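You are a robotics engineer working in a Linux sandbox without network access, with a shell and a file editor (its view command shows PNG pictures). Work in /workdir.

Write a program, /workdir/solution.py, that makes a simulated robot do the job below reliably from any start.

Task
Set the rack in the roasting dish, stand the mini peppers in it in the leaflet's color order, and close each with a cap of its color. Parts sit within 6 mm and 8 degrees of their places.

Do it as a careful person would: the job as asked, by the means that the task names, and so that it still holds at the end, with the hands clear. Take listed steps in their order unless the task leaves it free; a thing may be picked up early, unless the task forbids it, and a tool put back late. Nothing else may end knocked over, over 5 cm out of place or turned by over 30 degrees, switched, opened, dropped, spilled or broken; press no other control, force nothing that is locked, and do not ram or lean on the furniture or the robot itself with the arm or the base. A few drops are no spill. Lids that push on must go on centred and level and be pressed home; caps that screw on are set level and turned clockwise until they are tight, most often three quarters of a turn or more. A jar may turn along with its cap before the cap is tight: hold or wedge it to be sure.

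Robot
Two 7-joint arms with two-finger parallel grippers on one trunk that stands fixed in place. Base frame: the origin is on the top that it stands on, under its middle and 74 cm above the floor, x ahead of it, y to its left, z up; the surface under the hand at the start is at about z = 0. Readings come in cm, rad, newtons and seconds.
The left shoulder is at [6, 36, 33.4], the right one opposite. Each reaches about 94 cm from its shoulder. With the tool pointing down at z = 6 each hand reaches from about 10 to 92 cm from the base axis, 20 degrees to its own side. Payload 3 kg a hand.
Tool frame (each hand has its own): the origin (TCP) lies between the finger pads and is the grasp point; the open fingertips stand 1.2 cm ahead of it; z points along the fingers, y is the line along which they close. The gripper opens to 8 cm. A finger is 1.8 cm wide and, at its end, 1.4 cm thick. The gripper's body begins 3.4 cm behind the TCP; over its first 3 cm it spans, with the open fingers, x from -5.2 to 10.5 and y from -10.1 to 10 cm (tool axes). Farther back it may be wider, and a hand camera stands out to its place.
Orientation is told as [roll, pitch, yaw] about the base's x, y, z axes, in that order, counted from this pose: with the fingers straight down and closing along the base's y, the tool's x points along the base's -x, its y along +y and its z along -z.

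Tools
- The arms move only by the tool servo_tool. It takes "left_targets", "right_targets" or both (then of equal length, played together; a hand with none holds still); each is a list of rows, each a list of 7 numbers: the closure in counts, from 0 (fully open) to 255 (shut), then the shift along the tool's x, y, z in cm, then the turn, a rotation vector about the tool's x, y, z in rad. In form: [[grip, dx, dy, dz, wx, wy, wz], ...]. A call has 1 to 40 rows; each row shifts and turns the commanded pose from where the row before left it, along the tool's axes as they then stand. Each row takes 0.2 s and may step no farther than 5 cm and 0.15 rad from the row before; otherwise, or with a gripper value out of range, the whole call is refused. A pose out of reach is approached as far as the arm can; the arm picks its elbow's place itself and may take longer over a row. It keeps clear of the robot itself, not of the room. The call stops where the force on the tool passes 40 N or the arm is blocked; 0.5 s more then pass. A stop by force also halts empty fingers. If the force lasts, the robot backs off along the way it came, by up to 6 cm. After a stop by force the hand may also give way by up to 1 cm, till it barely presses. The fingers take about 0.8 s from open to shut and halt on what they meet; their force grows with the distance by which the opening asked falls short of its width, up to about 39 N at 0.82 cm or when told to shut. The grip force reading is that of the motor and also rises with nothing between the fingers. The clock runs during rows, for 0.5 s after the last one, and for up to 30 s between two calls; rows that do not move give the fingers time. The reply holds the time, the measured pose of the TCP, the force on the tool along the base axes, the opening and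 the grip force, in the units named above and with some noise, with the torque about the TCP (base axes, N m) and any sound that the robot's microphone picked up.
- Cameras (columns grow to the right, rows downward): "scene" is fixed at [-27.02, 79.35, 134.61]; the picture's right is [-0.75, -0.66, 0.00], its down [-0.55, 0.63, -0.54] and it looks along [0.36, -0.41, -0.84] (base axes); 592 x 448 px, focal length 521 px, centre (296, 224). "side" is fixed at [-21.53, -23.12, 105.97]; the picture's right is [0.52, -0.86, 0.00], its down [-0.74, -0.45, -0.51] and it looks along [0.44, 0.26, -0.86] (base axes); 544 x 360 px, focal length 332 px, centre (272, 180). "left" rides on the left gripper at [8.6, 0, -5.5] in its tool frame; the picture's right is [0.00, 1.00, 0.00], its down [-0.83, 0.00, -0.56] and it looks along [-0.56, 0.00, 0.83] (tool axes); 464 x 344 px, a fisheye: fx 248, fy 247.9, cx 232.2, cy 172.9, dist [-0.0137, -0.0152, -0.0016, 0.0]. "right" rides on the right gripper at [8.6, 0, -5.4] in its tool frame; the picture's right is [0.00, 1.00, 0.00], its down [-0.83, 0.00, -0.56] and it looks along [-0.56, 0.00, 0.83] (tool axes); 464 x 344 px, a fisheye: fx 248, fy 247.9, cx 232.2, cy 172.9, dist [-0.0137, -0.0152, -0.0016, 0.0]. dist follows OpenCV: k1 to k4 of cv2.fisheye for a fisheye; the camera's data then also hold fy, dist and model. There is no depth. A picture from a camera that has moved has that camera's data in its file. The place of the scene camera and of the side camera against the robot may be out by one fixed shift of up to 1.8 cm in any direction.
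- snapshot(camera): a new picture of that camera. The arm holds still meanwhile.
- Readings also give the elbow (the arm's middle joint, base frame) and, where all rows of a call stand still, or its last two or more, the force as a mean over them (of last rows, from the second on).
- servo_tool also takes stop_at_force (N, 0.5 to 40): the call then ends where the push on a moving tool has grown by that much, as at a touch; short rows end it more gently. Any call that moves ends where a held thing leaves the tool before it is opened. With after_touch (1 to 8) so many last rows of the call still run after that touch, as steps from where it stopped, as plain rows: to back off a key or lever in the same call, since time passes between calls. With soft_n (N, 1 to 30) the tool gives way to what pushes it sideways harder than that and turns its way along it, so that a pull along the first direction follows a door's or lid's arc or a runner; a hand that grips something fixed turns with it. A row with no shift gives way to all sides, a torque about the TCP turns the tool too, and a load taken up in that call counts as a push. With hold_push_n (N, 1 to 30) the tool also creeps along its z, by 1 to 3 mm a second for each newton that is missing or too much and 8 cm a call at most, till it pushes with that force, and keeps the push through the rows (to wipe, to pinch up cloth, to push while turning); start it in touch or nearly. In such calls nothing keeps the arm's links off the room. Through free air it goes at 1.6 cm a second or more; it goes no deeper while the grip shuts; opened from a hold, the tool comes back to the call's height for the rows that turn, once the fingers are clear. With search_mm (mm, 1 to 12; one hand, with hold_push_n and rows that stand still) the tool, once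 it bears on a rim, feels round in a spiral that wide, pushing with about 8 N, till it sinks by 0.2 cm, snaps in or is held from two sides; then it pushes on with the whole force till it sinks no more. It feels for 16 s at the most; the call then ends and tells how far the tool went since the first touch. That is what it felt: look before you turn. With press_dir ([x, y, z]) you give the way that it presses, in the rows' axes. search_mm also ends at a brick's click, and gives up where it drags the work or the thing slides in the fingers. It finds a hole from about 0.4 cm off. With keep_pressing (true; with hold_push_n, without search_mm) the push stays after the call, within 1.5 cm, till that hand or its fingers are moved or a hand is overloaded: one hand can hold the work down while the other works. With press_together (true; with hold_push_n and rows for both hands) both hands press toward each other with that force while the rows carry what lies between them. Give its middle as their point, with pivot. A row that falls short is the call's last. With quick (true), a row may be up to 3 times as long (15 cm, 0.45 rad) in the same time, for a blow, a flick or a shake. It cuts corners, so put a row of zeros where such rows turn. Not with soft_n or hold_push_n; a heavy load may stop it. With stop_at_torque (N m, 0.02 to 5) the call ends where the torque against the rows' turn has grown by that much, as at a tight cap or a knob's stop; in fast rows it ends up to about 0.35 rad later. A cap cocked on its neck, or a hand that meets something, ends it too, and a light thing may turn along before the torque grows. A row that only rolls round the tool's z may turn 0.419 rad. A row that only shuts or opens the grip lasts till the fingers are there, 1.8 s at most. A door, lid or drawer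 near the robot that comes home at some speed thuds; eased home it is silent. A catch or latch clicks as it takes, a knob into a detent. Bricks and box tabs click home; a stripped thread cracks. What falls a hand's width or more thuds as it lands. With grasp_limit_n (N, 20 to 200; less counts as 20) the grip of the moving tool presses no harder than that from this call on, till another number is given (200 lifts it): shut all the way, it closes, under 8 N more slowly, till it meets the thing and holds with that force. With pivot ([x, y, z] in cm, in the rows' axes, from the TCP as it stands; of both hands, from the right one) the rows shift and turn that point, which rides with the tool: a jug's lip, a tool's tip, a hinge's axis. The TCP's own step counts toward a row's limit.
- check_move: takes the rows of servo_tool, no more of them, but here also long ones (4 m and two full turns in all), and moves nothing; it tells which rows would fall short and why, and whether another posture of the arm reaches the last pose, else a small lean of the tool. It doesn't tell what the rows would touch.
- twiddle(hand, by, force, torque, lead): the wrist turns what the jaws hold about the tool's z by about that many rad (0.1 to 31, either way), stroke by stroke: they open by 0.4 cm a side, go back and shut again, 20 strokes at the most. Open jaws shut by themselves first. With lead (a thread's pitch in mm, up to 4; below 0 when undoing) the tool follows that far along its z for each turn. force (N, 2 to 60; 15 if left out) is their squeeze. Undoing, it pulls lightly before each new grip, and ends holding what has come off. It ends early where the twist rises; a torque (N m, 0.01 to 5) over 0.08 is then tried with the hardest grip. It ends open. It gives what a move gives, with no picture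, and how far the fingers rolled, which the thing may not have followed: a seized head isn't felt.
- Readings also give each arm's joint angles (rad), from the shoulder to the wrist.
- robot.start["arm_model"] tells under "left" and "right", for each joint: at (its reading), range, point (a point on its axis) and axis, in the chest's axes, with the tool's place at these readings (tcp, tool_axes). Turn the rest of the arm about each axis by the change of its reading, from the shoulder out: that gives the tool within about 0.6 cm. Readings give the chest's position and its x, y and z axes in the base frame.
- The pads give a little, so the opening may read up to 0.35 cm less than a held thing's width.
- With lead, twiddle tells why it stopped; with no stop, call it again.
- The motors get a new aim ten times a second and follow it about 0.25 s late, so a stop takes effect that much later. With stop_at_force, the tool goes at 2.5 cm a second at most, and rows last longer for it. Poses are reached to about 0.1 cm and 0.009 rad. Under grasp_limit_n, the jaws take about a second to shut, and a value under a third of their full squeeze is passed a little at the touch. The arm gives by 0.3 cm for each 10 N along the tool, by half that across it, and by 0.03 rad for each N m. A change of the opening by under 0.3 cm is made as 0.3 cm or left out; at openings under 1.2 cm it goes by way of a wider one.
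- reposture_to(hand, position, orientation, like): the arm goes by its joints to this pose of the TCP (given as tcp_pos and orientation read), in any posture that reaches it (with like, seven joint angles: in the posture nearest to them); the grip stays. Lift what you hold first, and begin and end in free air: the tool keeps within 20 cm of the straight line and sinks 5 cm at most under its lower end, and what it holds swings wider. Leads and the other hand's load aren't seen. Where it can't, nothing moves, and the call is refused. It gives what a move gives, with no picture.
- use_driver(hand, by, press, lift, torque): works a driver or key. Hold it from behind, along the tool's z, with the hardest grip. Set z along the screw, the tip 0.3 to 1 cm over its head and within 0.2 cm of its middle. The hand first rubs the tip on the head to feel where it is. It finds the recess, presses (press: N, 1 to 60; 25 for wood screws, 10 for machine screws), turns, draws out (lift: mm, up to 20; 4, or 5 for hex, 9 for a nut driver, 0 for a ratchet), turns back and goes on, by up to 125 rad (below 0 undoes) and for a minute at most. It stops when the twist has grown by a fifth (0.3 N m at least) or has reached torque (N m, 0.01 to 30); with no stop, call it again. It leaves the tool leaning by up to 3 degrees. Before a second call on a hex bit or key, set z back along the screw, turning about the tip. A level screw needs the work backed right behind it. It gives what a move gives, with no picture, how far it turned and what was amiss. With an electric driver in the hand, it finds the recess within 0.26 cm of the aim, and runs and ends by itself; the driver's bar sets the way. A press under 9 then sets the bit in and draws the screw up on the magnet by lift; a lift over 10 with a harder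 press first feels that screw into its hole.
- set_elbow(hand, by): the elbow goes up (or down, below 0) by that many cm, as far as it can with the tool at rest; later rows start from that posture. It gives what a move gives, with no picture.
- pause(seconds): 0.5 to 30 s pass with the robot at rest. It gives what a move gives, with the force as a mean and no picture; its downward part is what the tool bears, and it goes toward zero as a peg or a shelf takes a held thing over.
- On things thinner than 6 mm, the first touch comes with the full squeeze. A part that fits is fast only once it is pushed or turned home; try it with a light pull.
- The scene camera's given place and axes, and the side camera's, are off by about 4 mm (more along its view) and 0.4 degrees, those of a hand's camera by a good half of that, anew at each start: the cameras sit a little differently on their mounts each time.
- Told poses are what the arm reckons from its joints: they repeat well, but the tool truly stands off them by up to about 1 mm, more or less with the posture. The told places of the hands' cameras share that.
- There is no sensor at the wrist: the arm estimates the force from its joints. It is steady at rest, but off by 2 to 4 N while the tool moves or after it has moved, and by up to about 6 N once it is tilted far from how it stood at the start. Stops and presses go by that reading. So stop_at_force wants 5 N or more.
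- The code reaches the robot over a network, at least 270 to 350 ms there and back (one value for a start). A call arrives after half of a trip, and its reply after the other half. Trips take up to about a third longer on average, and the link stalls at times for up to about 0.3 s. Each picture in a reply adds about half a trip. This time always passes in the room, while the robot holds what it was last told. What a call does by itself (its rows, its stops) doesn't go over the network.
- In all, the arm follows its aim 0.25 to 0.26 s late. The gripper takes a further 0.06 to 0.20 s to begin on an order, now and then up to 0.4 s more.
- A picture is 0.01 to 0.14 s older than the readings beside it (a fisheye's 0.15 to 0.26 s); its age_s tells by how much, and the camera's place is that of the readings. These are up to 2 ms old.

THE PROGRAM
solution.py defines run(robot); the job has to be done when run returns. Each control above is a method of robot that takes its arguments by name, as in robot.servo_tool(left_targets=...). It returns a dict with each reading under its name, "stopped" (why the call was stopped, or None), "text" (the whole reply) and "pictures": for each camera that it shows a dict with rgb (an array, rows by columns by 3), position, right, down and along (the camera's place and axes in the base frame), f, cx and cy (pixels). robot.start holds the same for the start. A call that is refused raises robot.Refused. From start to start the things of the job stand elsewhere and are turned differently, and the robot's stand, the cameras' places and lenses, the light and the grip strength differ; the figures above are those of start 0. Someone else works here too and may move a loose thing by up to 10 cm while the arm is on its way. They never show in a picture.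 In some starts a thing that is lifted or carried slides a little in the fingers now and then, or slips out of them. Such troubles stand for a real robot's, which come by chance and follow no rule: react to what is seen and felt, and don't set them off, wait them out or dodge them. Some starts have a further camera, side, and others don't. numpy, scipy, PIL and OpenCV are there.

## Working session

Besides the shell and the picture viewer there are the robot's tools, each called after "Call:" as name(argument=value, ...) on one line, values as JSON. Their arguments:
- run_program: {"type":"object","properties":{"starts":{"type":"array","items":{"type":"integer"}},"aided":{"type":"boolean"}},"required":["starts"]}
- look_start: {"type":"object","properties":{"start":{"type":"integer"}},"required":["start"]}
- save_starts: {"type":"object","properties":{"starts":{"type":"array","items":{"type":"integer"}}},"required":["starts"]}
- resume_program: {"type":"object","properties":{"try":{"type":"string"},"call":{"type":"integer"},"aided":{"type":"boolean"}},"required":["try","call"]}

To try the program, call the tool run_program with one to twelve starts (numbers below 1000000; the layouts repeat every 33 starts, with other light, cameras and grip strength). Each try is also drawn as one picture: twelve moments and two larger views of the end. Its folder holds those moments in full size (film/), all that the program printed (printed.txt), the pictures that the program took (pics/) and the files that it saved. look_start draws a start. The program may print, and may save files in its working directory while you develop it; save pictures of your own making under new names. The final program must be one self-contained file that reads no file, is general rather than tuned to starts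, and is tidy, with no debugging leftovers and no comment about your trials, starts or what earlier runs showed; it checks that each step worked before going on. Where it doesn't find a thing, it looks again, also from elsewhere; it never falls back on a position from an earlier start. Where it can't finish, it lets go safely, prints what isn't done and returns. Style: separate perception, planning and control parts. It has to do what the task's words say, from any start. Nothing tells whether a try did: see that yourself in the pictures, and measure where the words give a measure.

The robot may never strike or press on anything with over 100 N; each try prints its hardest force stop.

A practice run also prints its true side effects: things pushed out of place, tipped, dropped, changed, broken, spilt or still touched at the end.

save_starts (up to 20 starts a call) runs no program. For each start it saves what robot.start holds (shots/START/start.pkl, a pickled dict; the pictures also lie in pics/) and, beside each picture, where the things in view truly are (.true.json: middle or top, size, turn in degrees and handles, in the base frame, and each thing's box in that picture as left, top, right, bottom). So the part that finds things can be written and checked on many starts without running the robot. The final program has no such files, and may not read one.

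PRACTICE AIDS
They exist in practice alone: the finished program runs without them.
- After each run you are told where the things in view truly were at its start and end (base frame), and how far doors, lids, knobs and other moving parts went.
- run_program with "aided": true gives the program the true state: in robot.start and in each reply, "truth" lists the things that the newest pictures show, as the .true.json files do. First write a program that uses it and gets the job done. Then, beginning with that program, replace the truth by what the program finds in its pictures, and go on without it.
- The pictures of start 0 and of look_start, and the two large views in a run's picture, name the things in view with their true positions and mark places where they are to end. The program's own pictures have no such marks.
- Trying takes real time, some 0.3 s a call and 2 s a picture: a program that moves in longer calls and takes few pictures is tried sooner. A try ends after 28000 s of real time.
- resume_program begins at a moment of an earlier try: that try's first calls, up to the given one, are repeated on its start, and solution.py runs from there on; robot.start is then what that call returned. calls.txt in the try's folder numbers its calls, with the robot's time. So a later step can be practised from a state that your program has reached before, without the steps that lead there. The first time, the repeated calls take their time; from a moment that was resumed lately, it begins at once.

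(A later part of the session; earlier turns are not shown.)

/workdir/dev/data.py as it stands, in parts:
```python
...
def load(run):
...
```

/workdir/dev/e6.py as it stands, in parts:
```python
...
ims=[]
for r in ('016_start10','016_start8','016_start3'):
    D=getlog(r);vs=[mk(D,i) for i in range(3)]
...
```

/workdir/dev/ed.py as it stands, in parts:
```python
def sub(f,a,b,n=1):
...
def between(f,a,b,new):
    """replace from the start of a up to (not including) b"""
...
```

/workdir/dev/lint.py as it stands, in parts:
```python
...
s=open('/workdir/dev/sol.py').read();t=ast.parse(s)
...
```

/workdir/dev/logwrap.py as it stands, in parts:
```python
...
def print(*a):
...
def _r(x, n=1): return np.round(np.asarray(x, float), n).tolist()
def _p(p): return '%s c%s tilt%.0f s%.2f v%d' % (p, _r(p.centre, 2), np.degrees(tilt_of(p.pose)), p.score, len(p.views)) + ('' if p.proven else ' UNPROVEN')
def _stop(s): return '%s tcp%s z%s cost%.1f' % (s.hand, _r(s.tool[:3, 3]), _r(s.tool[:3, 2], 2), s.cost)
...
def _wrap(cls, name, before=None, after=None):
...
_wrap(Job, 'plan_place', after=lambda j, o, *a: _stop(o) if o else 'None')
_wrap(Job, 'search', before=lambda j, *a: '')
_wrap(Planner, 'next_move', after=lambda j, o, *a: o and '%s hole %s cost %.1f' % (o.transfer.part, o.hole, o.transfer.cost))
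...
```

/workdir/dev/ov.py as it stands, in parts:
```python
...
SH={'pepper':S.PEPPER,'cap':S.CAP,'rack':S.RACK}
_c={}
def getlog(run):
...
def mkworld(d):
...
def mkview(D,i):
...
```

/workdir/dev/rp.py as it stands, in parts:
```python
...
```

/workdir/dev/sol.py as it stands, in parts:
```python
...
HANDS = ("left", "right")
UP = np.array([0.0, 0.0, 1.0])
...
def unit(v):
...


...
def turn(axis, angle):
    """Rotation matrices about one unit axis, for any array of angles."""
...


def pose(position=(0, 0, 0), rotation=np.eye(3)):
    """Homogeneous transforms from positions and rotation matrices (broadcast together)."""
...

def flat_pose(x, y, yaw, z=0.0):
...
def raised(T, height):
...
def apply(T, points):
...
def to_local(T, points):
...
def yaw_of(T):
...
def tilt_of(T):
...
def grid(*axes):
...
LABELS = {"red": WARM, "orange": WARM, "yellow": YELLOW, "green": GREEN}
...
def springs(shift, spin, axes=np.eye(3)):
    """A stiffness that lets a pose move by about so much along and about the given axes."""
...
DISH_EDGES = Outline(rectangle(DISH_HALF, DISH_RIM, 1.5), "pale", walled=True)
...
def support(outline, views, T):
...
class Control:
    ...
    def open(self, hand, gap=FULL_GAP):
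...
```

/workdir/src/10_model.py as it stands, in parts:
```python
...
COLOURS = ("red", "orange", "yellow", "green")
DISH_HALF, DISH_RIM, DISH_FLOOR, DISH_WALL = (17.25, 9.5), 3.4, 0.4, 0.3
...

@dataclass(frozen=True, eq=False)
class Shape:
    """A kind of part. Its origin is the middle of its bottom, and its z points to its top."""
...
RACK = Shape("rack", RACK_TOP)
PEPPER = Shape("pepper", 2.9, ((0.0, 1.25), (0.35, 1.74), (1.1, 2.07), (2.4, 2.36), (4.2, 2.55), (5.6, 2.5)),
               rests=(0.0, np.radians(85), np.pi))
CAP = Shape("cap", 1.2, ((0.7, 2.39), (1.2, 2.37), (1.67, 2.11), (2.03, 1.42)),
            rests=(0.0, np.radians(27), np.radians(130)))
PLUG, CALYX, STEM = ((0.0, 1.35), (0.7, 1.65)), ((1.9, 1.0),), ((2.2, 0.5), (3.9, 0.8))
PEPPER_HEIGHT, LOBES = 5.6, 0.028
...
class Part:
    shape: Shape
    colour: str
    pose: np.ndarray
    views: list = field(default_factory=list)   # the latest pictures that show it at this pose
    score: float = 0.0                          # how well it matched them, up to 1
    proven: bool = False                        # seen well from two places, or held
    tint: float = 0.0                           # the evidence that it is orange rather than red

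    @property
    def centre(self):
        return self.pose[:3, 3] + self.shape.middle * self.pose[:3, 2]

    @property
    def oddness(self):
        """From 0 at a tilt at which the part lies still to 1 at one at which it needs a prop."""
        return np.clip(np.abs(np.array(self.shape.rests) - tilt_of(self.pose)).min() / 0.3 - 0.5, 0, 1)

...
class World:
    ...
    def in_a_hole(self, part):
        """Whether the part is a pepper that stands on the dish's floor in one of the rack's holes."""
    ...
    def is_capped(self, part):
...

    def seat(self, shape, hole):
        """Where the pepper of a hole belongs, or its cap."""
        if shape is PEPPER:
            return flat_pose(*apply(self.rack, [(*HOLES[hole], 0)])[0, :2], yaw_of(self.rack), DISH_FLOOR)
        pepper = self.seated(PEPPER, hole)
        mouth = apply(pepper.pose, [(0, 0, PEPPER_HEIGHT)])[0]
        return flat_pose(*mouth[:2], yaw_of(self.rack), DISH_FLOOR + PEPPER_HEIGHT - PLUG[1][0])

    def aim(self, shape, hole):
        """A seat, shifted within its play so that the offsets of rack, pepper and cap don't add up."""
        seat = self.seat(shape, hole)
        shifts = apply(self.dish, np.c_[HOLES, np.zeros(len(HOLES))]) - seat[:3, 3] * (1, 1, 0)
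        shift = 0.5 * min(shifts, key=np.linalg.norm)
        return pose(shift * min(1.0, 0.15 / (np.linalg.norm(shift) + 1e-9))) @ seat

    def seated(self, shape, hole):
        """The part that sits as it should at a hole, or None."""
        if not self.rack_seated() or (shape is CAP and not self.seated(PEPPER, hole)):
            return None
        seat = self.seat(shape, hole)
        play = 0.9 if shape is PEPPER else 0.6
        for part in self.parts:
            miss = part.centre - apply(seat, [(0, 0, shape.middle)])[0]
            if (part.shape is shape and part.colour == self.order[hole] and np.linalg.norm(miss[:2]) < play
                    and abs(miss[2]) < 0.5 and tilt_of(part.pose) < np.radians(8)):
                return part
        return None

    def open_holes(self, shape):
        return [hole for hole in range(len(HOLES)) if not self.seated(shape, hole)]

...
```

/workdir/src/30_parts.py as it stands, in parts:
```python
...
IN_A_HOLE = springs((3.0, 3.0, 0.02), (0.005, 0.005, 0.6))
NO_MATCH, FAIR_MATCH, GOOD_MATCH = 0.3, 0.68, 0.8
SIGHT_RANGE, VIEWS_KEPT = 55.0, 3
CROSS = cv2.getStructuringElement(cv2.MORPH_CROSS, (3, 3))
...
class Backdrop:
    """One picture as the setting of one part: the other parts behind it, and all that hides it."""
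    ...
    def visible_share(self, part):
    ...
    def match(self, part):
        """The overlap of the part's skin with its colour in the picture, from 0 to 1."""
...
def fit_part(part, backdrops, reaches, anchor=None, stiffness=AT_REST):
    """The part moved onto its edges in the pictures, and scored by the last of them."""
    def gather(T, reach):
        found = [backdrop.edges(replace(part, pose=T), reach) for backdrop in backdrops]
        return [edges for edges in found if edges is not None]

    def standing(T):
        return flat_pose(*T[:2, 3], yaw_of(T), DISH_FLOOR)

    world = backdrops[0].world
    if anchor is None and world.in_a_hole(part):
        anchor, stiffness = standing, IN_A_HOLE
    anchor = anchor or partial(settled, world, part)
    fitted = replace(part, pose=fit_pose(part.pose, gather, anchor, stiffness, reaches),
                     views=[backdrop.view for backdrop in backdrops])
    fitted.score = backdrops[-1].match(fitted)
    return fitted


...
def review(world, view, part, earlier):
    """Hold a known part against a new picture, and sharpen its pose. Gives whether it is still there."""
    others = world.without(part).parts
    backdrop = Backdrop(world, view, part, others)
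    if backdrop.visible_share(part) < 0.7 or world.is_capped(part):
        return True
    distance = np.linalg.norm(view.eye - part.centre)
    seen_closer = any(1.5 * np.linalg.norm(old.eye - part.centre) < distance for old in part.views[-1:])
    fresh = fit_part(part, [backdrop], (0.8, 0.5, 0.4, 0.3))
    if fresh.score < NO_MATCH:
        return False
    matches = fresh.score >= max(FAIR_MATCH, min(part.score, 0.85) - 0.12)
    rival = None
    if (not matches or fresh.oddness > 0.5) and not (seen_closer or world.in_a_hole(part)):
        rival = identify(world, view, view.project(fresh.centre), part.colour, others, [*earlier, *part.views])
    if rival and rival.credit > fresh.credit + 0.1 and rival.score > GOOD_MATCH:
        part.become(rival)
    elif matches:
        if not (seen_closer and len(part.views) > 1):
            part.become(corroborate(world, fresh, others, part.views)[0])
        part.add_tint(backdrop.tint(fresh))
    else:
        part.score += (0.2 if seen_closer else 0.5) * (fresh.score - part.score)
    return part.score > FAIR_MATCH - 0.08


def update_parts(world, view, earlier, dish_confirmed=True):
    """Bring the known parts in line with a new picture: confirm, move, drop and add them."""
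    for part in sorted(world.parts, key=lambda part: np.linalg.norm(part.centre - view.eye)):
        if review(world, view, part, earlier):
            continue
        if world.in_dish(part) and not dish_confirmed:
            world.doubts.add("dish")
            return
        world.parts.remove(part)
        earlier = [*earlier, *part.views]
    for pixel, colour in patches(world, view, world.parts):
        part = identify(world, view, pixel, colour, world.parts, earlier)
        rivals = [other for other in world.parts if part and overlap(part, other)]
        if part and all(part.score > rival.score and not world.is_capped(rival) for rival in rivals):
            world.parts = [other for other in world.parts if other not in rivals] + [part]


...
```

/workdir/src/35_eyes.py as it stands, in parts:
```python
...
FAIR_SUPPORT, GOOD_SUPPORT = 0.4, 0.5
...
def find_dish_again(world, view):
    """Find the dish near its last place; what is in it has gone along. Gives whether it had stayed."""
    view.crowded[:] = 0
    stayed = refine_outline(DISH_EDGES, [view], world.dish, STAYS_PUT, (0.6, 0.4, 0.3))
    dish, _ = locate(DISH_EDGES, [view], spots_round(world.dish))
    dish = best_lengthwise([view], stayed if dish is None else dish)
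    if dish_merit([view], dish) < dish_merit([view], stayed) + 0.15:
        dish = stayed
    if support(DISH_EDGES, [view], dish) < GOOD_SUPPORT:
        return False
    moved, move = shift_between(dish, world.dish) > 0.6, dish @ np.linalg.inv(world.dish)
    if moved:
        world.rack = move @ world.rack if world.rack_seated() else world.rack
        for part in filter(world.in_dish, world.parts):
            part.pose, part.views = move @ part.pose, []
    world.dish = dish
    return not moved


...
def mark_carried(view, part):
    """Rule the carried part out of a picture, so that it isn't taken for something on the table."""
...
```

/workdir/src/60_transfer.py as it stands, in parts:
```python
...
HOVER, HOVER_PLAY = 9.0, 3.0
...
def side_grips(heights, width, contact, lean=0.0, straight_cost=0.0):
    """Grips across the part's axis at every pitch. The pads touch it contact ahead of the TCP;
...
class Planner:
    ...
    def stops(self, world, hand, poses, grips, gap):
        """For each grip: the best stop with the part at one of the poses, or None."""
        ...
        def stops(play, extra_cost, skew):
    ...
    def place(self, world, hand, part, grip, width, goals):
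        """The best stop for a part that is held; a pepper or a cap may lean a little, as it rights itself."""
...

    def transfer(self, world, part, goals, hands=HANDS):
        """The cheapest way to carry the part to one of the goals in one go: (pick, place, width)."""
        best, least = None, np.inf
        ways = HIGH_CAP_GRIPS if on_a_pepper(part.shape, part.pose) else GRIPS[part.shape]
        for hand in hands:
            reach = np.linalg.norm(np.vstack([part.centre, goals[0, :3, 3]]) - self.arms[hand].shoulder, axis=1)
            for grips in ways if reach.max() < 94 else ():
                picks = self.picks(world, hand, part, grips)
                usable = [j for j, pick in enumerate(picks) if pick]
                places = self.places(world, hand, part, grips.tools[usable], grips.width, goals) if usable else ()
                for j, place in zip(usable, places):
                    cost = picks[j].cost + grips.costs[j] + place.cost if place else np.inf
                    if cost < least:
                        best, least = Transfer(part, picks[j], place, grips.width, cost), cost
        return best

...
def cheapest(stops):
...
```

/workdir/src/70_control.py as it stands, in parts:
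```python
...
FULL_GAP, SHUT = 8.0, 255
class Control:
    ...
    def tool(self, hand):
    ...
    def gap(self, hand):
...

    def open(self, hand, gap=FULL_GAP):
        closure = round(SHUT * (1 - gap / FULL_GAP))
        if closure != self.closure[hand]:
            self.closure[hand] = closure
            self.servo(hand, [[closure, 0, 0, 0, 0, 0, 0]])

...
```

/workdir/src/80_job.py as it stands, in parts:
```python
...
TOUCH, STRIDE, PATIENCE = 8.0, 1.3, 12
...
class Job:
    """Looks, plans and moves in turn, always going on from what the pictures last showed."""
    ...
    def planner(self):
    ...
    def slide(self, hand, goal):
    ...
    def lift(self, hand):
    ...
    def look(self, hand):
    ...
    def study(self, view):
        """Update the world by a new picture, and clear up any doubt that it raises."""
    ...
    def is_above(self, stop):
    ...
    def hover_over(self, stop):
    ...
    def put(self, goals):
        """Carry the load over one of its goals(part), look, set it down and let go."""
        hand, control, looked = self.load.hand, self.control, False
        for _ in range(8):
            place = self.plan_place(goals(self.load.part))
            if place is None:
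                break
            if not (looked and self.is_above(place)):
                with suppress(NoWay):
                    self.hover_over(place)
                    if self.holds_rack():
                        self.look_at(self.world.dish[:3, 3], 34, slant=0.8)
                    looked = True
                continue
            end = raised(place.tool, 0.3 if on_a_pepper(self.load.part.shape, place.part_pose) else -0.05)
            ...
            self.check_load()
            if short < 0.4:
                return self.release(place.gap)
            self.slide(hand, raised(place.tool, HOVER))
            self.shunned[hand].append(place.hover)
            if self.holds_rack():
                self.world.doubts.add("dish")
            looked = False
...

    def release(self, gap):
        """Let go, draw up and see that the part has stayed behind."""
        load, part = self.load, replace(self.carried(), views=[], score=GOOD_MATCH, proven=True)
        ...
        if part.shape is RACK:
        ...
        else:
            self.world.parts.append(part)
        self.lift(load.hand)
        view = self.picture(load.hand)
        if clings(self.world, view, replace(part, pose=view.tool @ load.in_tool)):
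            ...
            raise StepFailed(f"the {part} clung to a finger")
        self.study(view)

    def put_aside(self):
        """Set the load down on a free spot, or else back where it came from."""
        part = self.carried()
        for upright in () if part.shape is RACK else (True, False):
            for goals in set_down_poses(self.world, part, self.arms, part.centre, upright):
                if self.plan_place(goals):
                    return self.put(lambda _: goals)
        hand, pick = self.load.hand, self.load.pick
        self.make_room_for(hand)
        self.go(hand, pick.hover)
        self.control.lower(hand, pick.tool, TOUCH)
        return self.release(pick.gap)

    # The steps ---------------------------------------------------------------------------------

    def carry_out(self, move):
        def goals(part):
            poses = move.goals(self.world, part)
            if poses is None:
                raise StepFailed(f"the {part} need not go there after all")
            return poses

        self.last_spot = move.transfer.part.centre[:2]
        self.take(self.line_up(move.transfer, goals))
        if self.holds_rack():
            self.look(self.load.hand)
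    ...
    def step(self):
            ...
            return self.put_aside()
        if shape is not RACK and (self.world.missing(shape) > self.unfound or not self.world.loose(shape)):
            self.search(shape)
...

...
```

```bash
cd /workdir && export OMP_NUM_THREADS=1 && cat > dev/x.py <<'E'
from ed import *
sub('src/35_eyes.py','''    if support(DISH_EDGES, [view], dish) < GOOD_SUPPORT:
        return False
    moved, move''','''    if support(DISH_EDGES, [view], dish) < FAIR_SUPPORT:
        return False
    moved, move''')
# model
sub('src/10_model.py','''    tint: float = 0.0                           # the evidence that it is orange rather than red
''','''    tint: float = 0.0                           # the evidence that it is orange rather than red
    squared: bool = False                       # a cap that has been pinched into line with its pepper
''')
sub('src/10_model.py','''@dataclass
class World:''','''def atop(pepper):
    """The pose of a cap that closes an upright pepper."""
    mouth = apply(pepper.pose, [(0, 0, PEPPER_HEIGHT)])[0]
    return flat_pose(*mouth[:2], yaw_of(pepper.pose), DISH_FLOOR + PEPPER_HEIGHT - PLUG[1][0])


@dataclass
class World:''')
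sub('src/10_model.py','''    def seat(self, shape, hole):''','''    def pepper_under(self, part):
        """If the part is a cap that sits on a pepper in a hole, be it cocked: that pepper."""
        if part.shape is CAP and tilt_of(part.pose) < 0.6:
            for pepper in filter(self.in_a_hole, self.parts):
                if np.linalg.norm(to_local(atop(pepper), part.centre) - CAP.middle * UP) < 1.5:
                    return pepper
        return None

    def cocked(self):
        """The caps that are on the right pepper but don't seem to have dropped into its mouth."""
        return [cap for hole in self.open_holes(CAP) for cap in self.parts
                if cap.colour == self.order[hole] and self.seated(PEPPER, hole)
                and self.pepper_under(cap) is self.seated(PEPPER, hole)]

    def seat(self, shape, hole):''')
between('src/10_model.py','''        pepper = self.seated(PEPPER, hole)
        mouth''','''    def aim(''','''        return atop(self.seated(PEPPER, hole))

''')
between('src/10_model.py','''        play = 0.9 if shape''','''    def open_holes''','''        for part in self.parts:
            play = (0.9, 0.5) if shape is PEPPER else (0.7, 0.4) if part.squared else (0.4, 0.25)
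            miss = part.centre - apply(seat, [(0, 0, shape.middle)])[0]
            if (part.shape is shape and part.colour == self.order[hole] and np.linalg.norm(miss[:2]) < play[0]
                    and abs(miss[2]) < play[1] and tilt_of(part.pose) < 0.25):
                return part
        return None

''')
# perception
sub('src/30_parts.py','''NO_MATCH,''','''ON_A_PEPPER = springs((0.3, 0.3, 0.2), (0.06, 0.06, 0.6))
NO_MATCH,''')
sub('src/30_parts.py','''    world = backdrops[0].world
    if anchor is None and world.in_a_hole(part):
        anchor, stiffness = standing, IN_A_HOLE
''','''    def closing(T):
        return pose(atop(pepper)[:3, 3], turn(UP, yaw_of(T)))

    world = backdrops[0].world
    pepper = world.pepper_under(part)
    if anchor is None and world.in_a_hole(part):
        anchor, stiffness = standing, IN_A_HOLE
    elif anchor is None and pepper:
        anchor, stiffness = closing, ON_A_PEPPER
''')
sub('src/30_parts.py','''    if (not matches or fresh.oddness > 0.5) and not (seen_closer or world.in_a_hole(part)):''',
'''    if (not matches or fresh.oddness > 0.5) and not (seen_closer or world.in_a_hole(part) or world.pepper_under(part)):''')
sub('src/30_parts.py','''def update_parts(world, view, earlier, dish_confirmed=True):
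    """Bring the known parts in line with a new picture: confirm, move, drop and add them."""
''','''def cap_on(world, view, pepper):
    """The cap that the picture shows in place of a pepper's open mouth, or None."""
    caps = [Part(CAP, colour, atop(pepper), tint=pepper.tint) for colour in COLOURS
            if colour == pepper.colour or LABELS[colour] != LABELS[pepper.colour] and colour != "orange"]
    backdrop = Backdrop(world, view, caps[0], world.parts)
    if np.linalg.norm(pepper.centre - view.eye) > CLOSE_RANGE or backdrop.visible_share(caps[0]) < 0.9:
        return None
    cap = fit_part(max(caps, key=backdrop.match), [backdrop], (0.8, 0.5, 0.4, 0.3))
    return cap if cap.score > 0.9 else None


def update_parts(world, view, earlier, dish_confirmed=True):
    """Bring the known parts in line with a new picture: confirm, move, drop and add them."""
    for pepper in [part for part in world.parts if world.in_a_hole(part) and not world.is_capped(part)]:
        cap = cap_on(world, view, pepper)
        world.parts += [cap] if cap else []
''')
sub('src/30_parts.py','SIGHT_RANGE, VIEWS_KEPT = 55.0, 3','SIGHT_RANGE, CLOSE_RANGE, VIEWS_KEPT = 55.0, 38.0, 3')
sub('src/30_parts.py','''    if backdrop.visible_share(part) < 0.7 or world.is_capped(part):
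        return True
    distance = np.linalg.norm(view.eye - part.centre)
''','''    distance = np.linalg.norm(view.eye - part.centre)
    if (backdrop.visible_share(part) < 0.7 or world.is_capped(part)
            or (world.pepper_under(part) and distance > CLOSE_RANGE)):
        return True
''')
E
cd dev && python3 x.py && python3 build.py && cat > q.py <<'E'
from rp import *
import glob,os,ov,cv2,pickle
rows=[]
for run in sorted(glob.glob('/workdir/runs/01[6-9]*'))[::2]+['019_start27','019_start32','016_start3']:
    run=os.path.basename(run)
    D=getlog(run)
    if not D['worlds']: continue
    for i,(t,h,r) in enumerate(D['log']):
        if i not in D['worlds']: continue
        d=D['worlds'][i];W=mkworld(d)
        if W.order is None or W.rack is None: continue
        peps=[p for p in W.parts if W.in_a_hole(p)]
        if not peps: continue
        v=mkview(D,i)
        if d['load']: l=d['load'];S.mark_carried(v,S.Part(SH[l[0]],l[1],l[2]))
        for p in peps:
            capped=W.is_capped(p)
            W2=S.replace(W,parts=[q for q in W.parts if not (q.shape is S.CAP and np.linalg.norm(q.centre-p.centre)<5)])
            cap=S.Part(S.CAP,p.colour,S.atop(p));b=S.Backdrop(W2,v,cap,W2.parts)
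            dist=np.linalg.norm(p.centre-v.eye)
            if dist>S.CLOSE_RANGE or b.visible_share(cap)<0.9: continue
            m0=b.match(cap);f=S.fit_part(cap,[b],(0.8,0.5,0.4,0.3))
            miss=f.centre-cap.centre
            rows.append((run,i,p.colour,capped,dist,S.unit(v.eye-cap.centre)[2],m0,f.score,np.linalg.norm(miss[:2]),miss[2],np.degrees(S.tilt_of(f.pose))))
    ov._c.clear()
pickle.dump(rows,open('/tmp/lid.pkl','wb'))
for c in S.COLOURS:
    for k in (False,True):
        a=np.array([r[4:] for r in rows if r[2]==c and r[3]==k]);print(c,k,len(a),'m0',np.percentile(a[:,2],[0,5,50,95,100]),'fit',np.percentile(a[:,3],[0,5,50,95,100]))
for r in rows:
    if not r[3] and r[7]>0.8: print(r[:4],np.array(r[4:]))
E
time python3 q.py | head -70
```

```text
red False 334 m0 [0.   0.25 0.37 0.48 0.99] fit [0.   0.32 0.43 0.51 1.  ]
red True 214 m0 [0.81 0.92 0.97 0.99 0.99] fit [0.85 0.96 0.98 0.99 1.  ]
orange False 321 m0 [0.12 0.2  0.35 0.46 0.59] fit [0.13 0.26 0.42 0.49 0.74]
orange True 257 m0 [0.87 0.93 0.97 0.99 0.99] fit [0.89 0.97 0.99 0.99 1.  ]
yellow False 310 m0 [0.   0.15 0.31 0.47 0.64] fit [0.   0.19 0.37 0.59 0.84]
yellow True 325 m0 [0.6  0.84 0.97 0.99 1.  ] fit [0.65 0.88 0.99 1.   1.  ]
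green False 325 m0 [0.17 0.27 0.42 0.51 0.94] fit [0.24 0.3  0.49 0.7  0.99]
green True 300 m0 [0.8  0.91 0.98 1.   1.  ] fit [0.86 0.95 0.99 1.   1.  ]
('019_start24', 36, 'yellow', False) [20.02  0.24  0.64  0.84  0.18 -0.36  1.13]
('019_start24', 37, 'yellow', False) [20.23  0.26  0.63  0.82  0.18 -0.33  0.63]
('019_start27', 76, 'green', False) [30.72  0.98  0.89  0.97  0.46  0.03  0.85]
('019_start27', 77, 'green', False) [30.95  0.97  0.94  0.94  0.04  0.01  0.13]
('019_start27', 78, 'green', False) [32.18  0.93  0.9   0.99  0.6   0.    0.93]
('019_start27', 79, 'green', False) [36.93  0.79  0.77  0.95  0.58  0.05  0.91]
('019_start27', 80, 'green', False) [32.31  0.91  0.83  0.98  0.65  0.05  0.73]
('019_start32', 95, 'red', False) [28.06  0.5   0.98  0.98  0.08  0.05  1.51]
('019_start32', 96, 'red', False) [28.16  0.52  0.98  0.99  0.1   0.05  1.9 ]
('019_start32', 97, 'red', False) [36.    0.8   0.99  0.99  0.08  0.04  0.48]
('019_start32', 98, 'red', False) [33.14  0.88  0.99  0.99  0.08  0.02  0.31]
('019_start32', 108, 'red', False) [32.34  0.91  0.99  1.    0.04  0.01  0.35]
real	0m41.912s
user	0m41.299s
sys	0m0.245s
```

```bash
cd /workdir && python3 - <<'E'
import pickle,numpy as np
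np.set_printoptions(precision=2,suppress=True,linewidth=200)
rows=pickle.load(open('/tmp/lid.pkl','rb'))
g=[r for r in rows if r[3] and r[0]!='016_start3']
for lo,hi in ((0,0.6),(0.6,0.85),(0.85,1.1)):
  for d0,d1 in ((0,24),(24,40)):
    a=np.array([r[4:] for r in g if lo<r[5]<=hi and d0<r[4]<=d1]);print((lo,hi),(d0,d1),len(a),'xy',np.percentile(a[:,4],[50,95,99,100]),'z',np.percentile(a[:,5],[0,5,50,95,100]),'tilt',np.percentile(a[:,6],[50,95,100]))
seen=set()
for r in rows:
    if r[0]=='016_start3' and r[3] and (r[:3]) not in seen and ((r[2]=='green' and 53<=r[1]<=68) or (r[2]=='yellow' and 79<=r[1]<=82)): print(r[1:3],np.array(r[4:]));
E
```

```text
(0, 0.6) (0, 24) 30 xy [0.11 0.23 0.23 0.24] z [-0.02 -0.01  0.05  0.11  0.12] tilt [0.82 1.47 1.83]
(0, 0.6) (24, 40) 71 xy [0.12 0.25 0.26 0.27] z [-0.04 -0.01  0.07  0.13  0.16] tilt [0.81 1.72 2.75]
(0.6, 0.85) (0, 24) 143 xy [0.12 0.23 0.3  0.32] z [-0.05 -0.03  0.03  0.1   0.12] tilt [0.6  1.65 2.19]
(0.6, 0.85) (24, 40) 154 xy [0.1  0.23 0.27 0.34] z [-0.06 -0.02  0.04  0.1   0.13] tilt [0.69 1.84 2.42]
(0.85, 1.1) (0, 24) 363 xy [0.13 0.24 0.3  0.36] z [-0.08 -0.04  0.01  0.08  0.17] tilt [0.64 1.69 2.12]
(0.85, 1.1) (24, 40) 232 xy [0.12 0.23 0.28 0.38] z [-0.11 -0.05  0.01  0.06  0.12] tilt [0.54 1.36 1.62]
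(53, 'green') [22.82  0.97  0.86  1.    0.45  0.1   0.55]
(55, 'green') [22.99  0.87  0.8   0.9   0.45  0.16  0.35]
(56, 'green') [21.76  0.92  0.82  0.91  0.46  0.14  0.41]
(65, 'green') [19.2   0.82  0.88  0.94  0.38  0.21  0.18]
(66, 'green') [21.54  0.74  0.93  0.97  0.31  0.17  0.07]
(67, 'green') [22.74  0.71  0.94  0.97  0.3   0.17  0.15]
(68, 'green') [16.85  0.72  0.91  0.97  0.41  0.34  0.29]
(79, 'yellow') [21.92  0.63  0.95  0.98  0.15  0.04  2.62]
(79, 'yellow') [18.21  0.8   0.8   0.93  0.51  0.19  1.65]
(80, 'yellow') [20.33  0.65  0.95  0.99  0.17  0.05  2.72]
(80, 'yellow') [17.56  0.79  0.83  0.93  0.46  0.19  1.57]
(81, 'yellow') [31.25  0.69  0.98  1.    0.17  0.    1.7 ]
(81, 'yellow') [25.05  0.91  0.74  0.92  0.45  0.08  1.08]
(82, 'yellow') [19.89  0.61  0.93  0.96  0.15  0.07  2.56]
(82, 'yellow') [16.89  0.76  0.84  0.93  0.46  0.24  1.64]
```

```bash
cd /workdir && export OMP_NUM_THREADS=1 && cat > dev/x.py <<'E'
from ed import *
between('src/10_model.py','''        for part in self.parts:
            play = (0.9''','''    def open_holes''','''        for part in self.parts:
            miss = (part.centre - apply(seat, [(0, 0, shape.middle)])[0]) * (1, 1, 2)
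            play = 1.0 if shape is PEPPER else 0.8 if part.squared else 0.42
            if (part.shape is shape and part.colour == self.order[hole] and np.linalg.norm(miss) < play
                    and tilt_of(part.pose) < (0.14 if shape is PEPPER else 0.25)):
                return part
        return None

''')
sub('src/10_model.py','''        """The caps that are on the right pepper but don't seem to have dropped into its mouth."""
        return [cap for hole in self.open_holes(CAP) for cap in self.parts
                if cap.colour == self.order[hole] and self.seated(PEPPER, hole)
                and self.pepper_under(cap) is self.seated(PEPPER, hole)]
''','''        """The caps, not squared yet, that are on the right pepper but don't seem to sit in its mouth."""
        peppers = [self.seated(PEPPER, hole) for hole in self.open_holes(CAP)]
        return [cap for pepper in filter(None, peppers) for cap in self.parts
                if self.pepper_under(cap) is pepper and cap.colour == pepper.colour and not cap.squared]
''')
sub('src/60_transfer.py','''

@dataclass
class Stop:''','''PINCHES = side_grips((PEPPER_HEIGHT + 0.3,), 4.9, 0.2)          # of a pepper's rim and its cap together


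@dataclass
class Stop:''')
sub('src/60_transfer.py','''    def transfer(self, world, part, goals, hands=HANDS):''','''    def pinch(self, world, pepper, heading):
        """The best stop for pinching the top of a pepper, with the fingers closing about along the heading."""
        for swerves in ((0.0, -0.25, 0.25), (-0.5, 0.5, -0.75, 0.75)):
            yaws = heading + grid(swerves, (-np.pi / 2, np.pi / 2)).sum(1)
            poses = flat_pose(*pepper.pose[:2, 3], yaws, DISH_FLOOR)
            stop = cheapest(stop for hand in HANDS
                            for stop in self.stops(world, hand, poses, PINCHES.tools, PINCHES.width + 2.2))
            if stop:
                return stop
        return None

    def transfer(self, world, part, goals, hands=HANDS):''')
sub('src/80_job.py','''            if short < 0.4:
                return self.release(place.gap)
''','''            if short < 0.4:
                part = self.release(place.gap)
                if short > 0.12 and self.world.pepper_under(part):
                    self.square(part)
                return
''')
sub('src/80_job.py','''        """Let go, draw up and see that the part has stayed behind."""''','''        """Let go, draw up and see that the part has stayed behind. Gives the part."""''')
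sub('src/80_job.py','''        else:
            self.world.parts.append(part)
        self.lift''','''        else:
            pepper = self.world.pepper_under(part)
            part.pose, part.squared = atop(pepper) if pepper else part.pose, False
            self.world.parts.append(part)
        self.lift''')
sub('src/80_job.py','''        self.study(view)

    def put_aside''','''        self.study(view)
        return part

    def square(self, cap):
        """Pinch a cap together with its pepper's rim from two sides, so that it drops into the mouth."""
        pepper, cap.squared = self.world.pepper_under(cap), True
        offset = cap.centre - pepper.centre
        for heading in np.arctan2(offset[1], offset[0]) + np.array([np.pi / 2, 0.0]):
            for attempt in range(4):
                stop = self.world.pepper_under(cap) and self.planner().pinch(self.world, pepper, heading)
                if stop and attempt and self.is_above(stop):
                    self.pinch(stop)
                    cap.pose, cap.views = atop(pepper), []
                    self.look(stop.hand)
                    break
                if stop:
                    self.hover_over(stop)

    def pinch(self, stop):
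        self.slide(stop.hand, raised(stop.tool, HOVER - 3))
        if self.control.lower(stop.hand, stop.tool, TOUCH) < 0.35:
            self.control.open(stop.hand, PINCHES.width)
            self.control.open(stop.hand, stop.gap)
        self.recent = []
        self.lift(stop.hand)

    def put_aside''')
sub('src/80_job.py','''        if shape is not RACK and (self.world.missing''','''        if self.world.cocked():
            return self.square(self.world.cocked()[0])
        if shape is not RACK and (self.world.missing''')
sub('src/70_control.py','''    def open(self, hand, gap=FULL_GAP):
''','''    def open(self, hand, gap=FULL_GAP):
        """Bring the fingers to a gap."""
''')
sub('dev/logwrap.py','''_wrap(Job, 'search',''','''_wrap(Job, 'square', before=lambda j, c: _p(c) + ' on ' + _p(j.world.pepper_under(c)))
_wrap(Job, 'pinch', before=lambda j, s: _stop(s) + ' y%s' % _r(s.tool[:3, 1], 2))
_wrap(Job, 'search',''')
E
cd dev && python3 x.py && cat > cock.py <<'E'
_aim0 = World.aim
_cock = {}
def _aim(self, shape, hole):
    T = _aim0(self, shape, hole)
    if shape is CAP and _cock.setdefault(('n', hole), 0) == 0:
        a = hole * 2.4
        T = pose((0.55 + 0.05 * hole) * np.array([np.cos(a), np.sin(a), 0])) @ T
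    return T
World.aim = _aim
_put0 = Job.put
def _put(self, goals):
    low = self.control.lower
    def lower(hand, goal, touch):
        if self.load is None or self.load.part.shape is not CAP or goal[2, 3] < 5.5: return low(hand, goal, touch)
        low(hand, raised(goal, 0.35), touch)
        return 0.0
    self.control.lower = lower
    try: return _put0(self, goals)
    finally: del self.control.lower
Job.put = _put
E
python3 build.py cock logwrap && python3 lint.py; sed -n 1,30p lint.py
```

```text
undefined set()
unused []
long [] lines 2510
"""names used but never defined, defined but never used, long lines"""
import ast,builtins,sys,re
s=open('/workdir/dev/sol.py').read();t=ast.parse(s)
defs=set(dir(builtins));top={}
for n in ast.walk(t):
    if isinstance(n,(ast.FunctionDef,ast.ClassDef)): defs.add(n.name);top[n.name]=n.lineno
    elif isinstance(n,ast.Name) and isinstance(n.ctx,ast.Store): defs.add(n.id);top.setdefault(n.id,n.lineno)
    elif isinstance(n,ast.arg): defs.add(n.arg)
    elif isinstance(n,ast.alias): defs.add((n.asname or n.name));top[n.asname or n.name]=0
    elif isinstance(n,ast.ExceptHandler) and n.name: defs.add(n.name)
used={n.id for n in ast.walk(t) if isinstance(n,ast.Name) and isinstance(n.ctx,ast.Load)};attrs={n.attr for n in ast.walk(t) if isinstance(n,ast.Attribute)}
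print('undefined',used-defs);print('unused',[k for k in top if k not in used|attrs and not k.startswith('_') and k!='run'])
print('long',[i for i,l in enumerate(s.split('\n'),1) if len(l)>120], 'lines',s.count('\n'))
```

Call:
run_program(starts=[32,27,3], aided=true)

```text
start 32: the program ran to its end; ended at 1184 s after 622 calls; force stops 0; side effects: none; picture: runs/020_start32/film.png
truly, at the start (base frame, cm): cream roasting dish middle [30.6, 18.5, 1.7], turned -83.0 degrees; steel pepper rack middle [29.5, 62.3, 2.5], turned -91.0 degrees; red mini pepper middle [13.5, -23.1, 2.8], turned 52.0 degrees; red pepper cap middle [52.9, 54.2, 2.9], turned -91.0 degrees; yellow mini pepper middle [32.0, -7.6, 3.8], turned -156.0 degrees; yellow pepper cap middle [44.9, 46.6, 2.9], turned -51.0 degrees; green mini pepper middle [32.6, -41.6, 2.8], turned 59.0 degrees; green pepper cap middle [44.7, 73.9, 2.9], turned 133.0 degrees; orange mini pepper middle [22.0, -24.0, 3.8], turned 34.0 degrees; orange pepper cap middle [52.9, 62.0, 2.9], turned 29.0 degrees; orange mini pepper middle [30.0, -18.7, 3.8], turned 12.0 degrees; orange pepper cap middle [58.6, 46.1, 2.3], turned -170.0 degrees; green mini pepper middle [20.6, -8.5, 3.8], turned 163.0 degrees; green pepper cap middle [44.9, 54.3, 2.9], turned 109.0 degrees; yellow mini pepper middle [23.4, -38.4, 3.8], turned 128.0 degrees; yellow pepper cap middle [53.0, 69.8, 2.9], turned 149.0 degrees
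truly, at the end (base frame, cm): cream roasting dish middle [30.6, 18.5, 1.7], turned -83.0 degrees; steel pepper rack middle [30.4, 18.3, 2.9], turned -84.0 degrees; red mini pepper middle [27.6, 5.9, 3.2], turned -9.0 degrees; red pepper cap middle [27.2, 5.9, 7.8], turned -68.0 degrees; yellow mini pepper middle [34.2, 22.8, 3.2], turned -155.0 degrees; yellow pepper cap middle [34.4, 22.8, 7.3], turned -113.0 degrees; green mini pepper middle [25.7, 21.9, 3.2], turned 16.0 degrees; green pepper cap middle [34.9, 15.1, 7.8], turned 78.0 degrees; orange mini pepper middle [24.9, 29.9, 3.2], turned 37.0 degrees; orange pepper cap middle [24.8, 30.0, 7.3], turned -62.0 degrees; orange mini pepper middle [36.3, 6.8, 3.2], turned 28.0 degrees; orange pepper cap middle [58.6, 46.1, 2.3], turned -170.0 degrees; green mini pepper middle [35.2, 14.8, 3.2], turned -160.0 degrees; green pepper cap middle [25.6, 22.0, 7.3], turned 4.0 degrees; yellow mini pepper middle [26.4, 14.1, 3.2], turned 68.0 degrees; yellow pepper cap middle [26.3, 14.0, 7.3], turned 79.0 degrees
#156 Trying again: a finger touched something on its way to the red pepper.
#193 Trying again: the orange cap can't be taken as it lies.
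#520 Trying again: the red cap need not go there after all.
#622 Not in place: orange cap 1, green cap 2, red cap 5.
cpu 112 pics 143 t 1183.4

start 27: the program ran to its end; ended at 958 s after 496 calls; force stops 0; side effects: none; picture: runs/020_start27/film.png
truly, at the start (base frame, cm): cream roasting dish middle [31.3, 19.0, 1.7], turned -86.0 degrees; steel pepper rack middle [27.3, 60.4, 2.5], turned -97.0 degrees; red mini pepper middle [25.1, -10.8, 3.8], turned 73.0 degrees; red pepper cap middle [57.5, 54.4, 2.4], turned -173.0 degrees; yellow mini pepper middle [37.9, -6.4, 3.8], turned 8.0 degrees; yellow pepper cap middle [44.0, 46.9, 2.9], turned -50.0 degrees; green mini pepper middle [36.6, -45.4, 2.3], turned -12.0 degrees; green pepper cap middle [43.4, 72.1, 2.9], turned 75.0 degrees; orange mini pepper middle [24.7, -26.5, 3.8], turned -15.0 degrees; orange pepper cap middle [51.9, 62.4, 2.9], turned 30.0 degrees; orange mini pepper middle [35.9, -15.0, 3.8], turned 52.0 degrees; orange pepper cap middle [52.4, 43.8, 2.9], turned -13.0 degrees; green mini pepper middle [15.5, -21.6, 2.8], turned -122.0 degrees; green pepper cap middle [44.0, 54.6, 2.9], turned 110.0 degrees; yellow mini pepper middle [22.1, -38.1, 3.8], turned -177.0 degrees; yellow pepper cap middle [52.7, 76.4, 2.3], turned -110.0 degrees
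truly, at the end (base frame, cm): cream roasting dish middle [31.3, 19.0, 1.7], turned -86.0 degrees; steel pepper rack middle [31.3, 18.9, 2.9], turned -86.0 degrees; red mini pepper middle [34.6, 31.4, 3.2], turned 147.0 degrees; red pepper cap middle [57.5, 54.4, 2.4], turned -173.0 degrees; yellow mini pepper middle [35.5, 23.4, 3.2], turned 34.0 degrees; yellow pepper cap middle [27.6, 14.6, 7.8], turned -141.0 degrees; green mini pepper middle [35.9, 15.4, 3.2], turned -167.0 degrees; green pepper cap middle [43.4, 72.1, 2.9], turned 75.0 degrees; orange mini pepper middle [26.2, 30.4, 3.2], turned -66.0 degrees; orange pepper cap middle [51.9, 62.4, 2.9], turned 30.0 degrees; orange mini pepper middle [36.6, 7.3, 3.2], turned 86.0 degrees; orange pepper cap middle [26.1, 30.5, 7.3], turned -111.0 degrees; green mini pepper middle [26.6, 22.7, 3.2], turned -156.0 degrees; green pepper cap middle [26.5, 23.3, 7.8], turned -31.0 degrees; yellow mini pepper middle [27.2, 14.8, 3.2], turned 159.0 degrees; yellow pepper cap middle [52.7, 76.4, 2.3], turned -110.0 degrees
#107 Trying again: a finger touched something on its way to the yellow pepper.
#496 Not in place: orange cap 1, green cap 2, yellow cap 3, red cap 5, yellow cap 6.
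cpu 95 pics 115 t 957.4

start 3: the program ran to its end; ended at 941 s after 468 calls; force stops 0; side effects: none; picture: runs/020_start3/film.png
truly, at the start (base frame, cm): cream roasting dish middle [30.3, 18.4, 1.7], turned -83.0 degrees; steel pepper rack middle [28.5, 63.0, 2.5], turned -92.0 degrees; red mini pepper middle [24.7, -22.2, 3.8], turned -7.0 degrees; red pepper cap middle [54.0, 54.9, 2.9], turned -86.0 degrees; yellow mini pepper middle [28.8, -10.1, 3.8], turned 171.0 degrees; yellow pepper cap middle [46.6, 46.7, 2.9], turned -46.0 degrees; green mini pepper middle [44.2, -38.7, 2.3], turned 66.0 degrees; green pepper cap middle [44.8, 73.3, 2.9], turned -128.0 degrees; orange mini pepper middle [17.0, -24.9, 2.8], turned -12.0 degrees; orange pepper cap middle [53.5, 62.6, 2.9], turned 34.0 degrees; orange mini pepper middle [33.6, -19.7, 3.8], turned 10.0 degrees; orange pepper cap middle [54.5, 47.2, 2.9], turned 74.0 degrees; green mini pepper middle [16.4, -11.4, 2.8], turned -80.0 degrees; green pepper cap middle [46.1, 54.4, 2.9], turned 114.0 degrees; yellow mini pepper middle [20.8, -37.1, 3.8], turned -79.0 degrees; yellow pepper cap middle [52.8, 76.7, 2.3], turned 114.0 degrees
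truly, at the end (base frame, cm): cream roasting dish middle [30.3, 18.4, 1.7], turned -83.0 degrees; steel pepper rack middle [30.3, 18.5, 2.9], turned -83.0 degrees; red mini pepper middle [33.0, 31.0, 3.2], turned -16.0 degrees; red pepper cap middle [54.0, 54.9, 2.9], turned -86.0 degrees; yellow mini pepper middle [26.8, 13.9, 3.2], turned -107.0 degrees; yellow pepper cap middle [46.6, 46.7, 2.9], turned -46.0 degrees; green mini pepper middle [35.3, 14.9, 3.2], turned 130.0 degrees; green pepper cap middle [25.6, 22.1, 7.3], turned 103.0 degrees; orange mini pepper middle [35.9, 7.2, 3.2], turned -43.0 degrees; orange pepper cap middle [53.5, 62.6, 2.9], turned 34.0 degrees; orange mini pepper middle [24.8, 29.9, 3.2], turned -10.0 degrees; orange pepper cap middle [24.6, 29.7, 7.7], turned -85.0 degrees; green mini pepper middle [25.5, 22.1, 3.2], turned -149.0 degrees; green pepper cap middle [46.1, 54.4, 2.9], turned 114.0 degrees; yellow mini pepper middle [34.2, 23.1, 3.2], turned 175.0 degrees; yellow pepper cap middle [52.8, 76.7, 2.3], turned 114.0 degrees
#344 Trying again: the green cap slipped out of the fingers.
#468 Not in place: orange cap 1, green cap 2, yellow cap 3, red cap 4, red cap 5, yellow cap 6.
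cpu 87 pics 104 t 941.0
```

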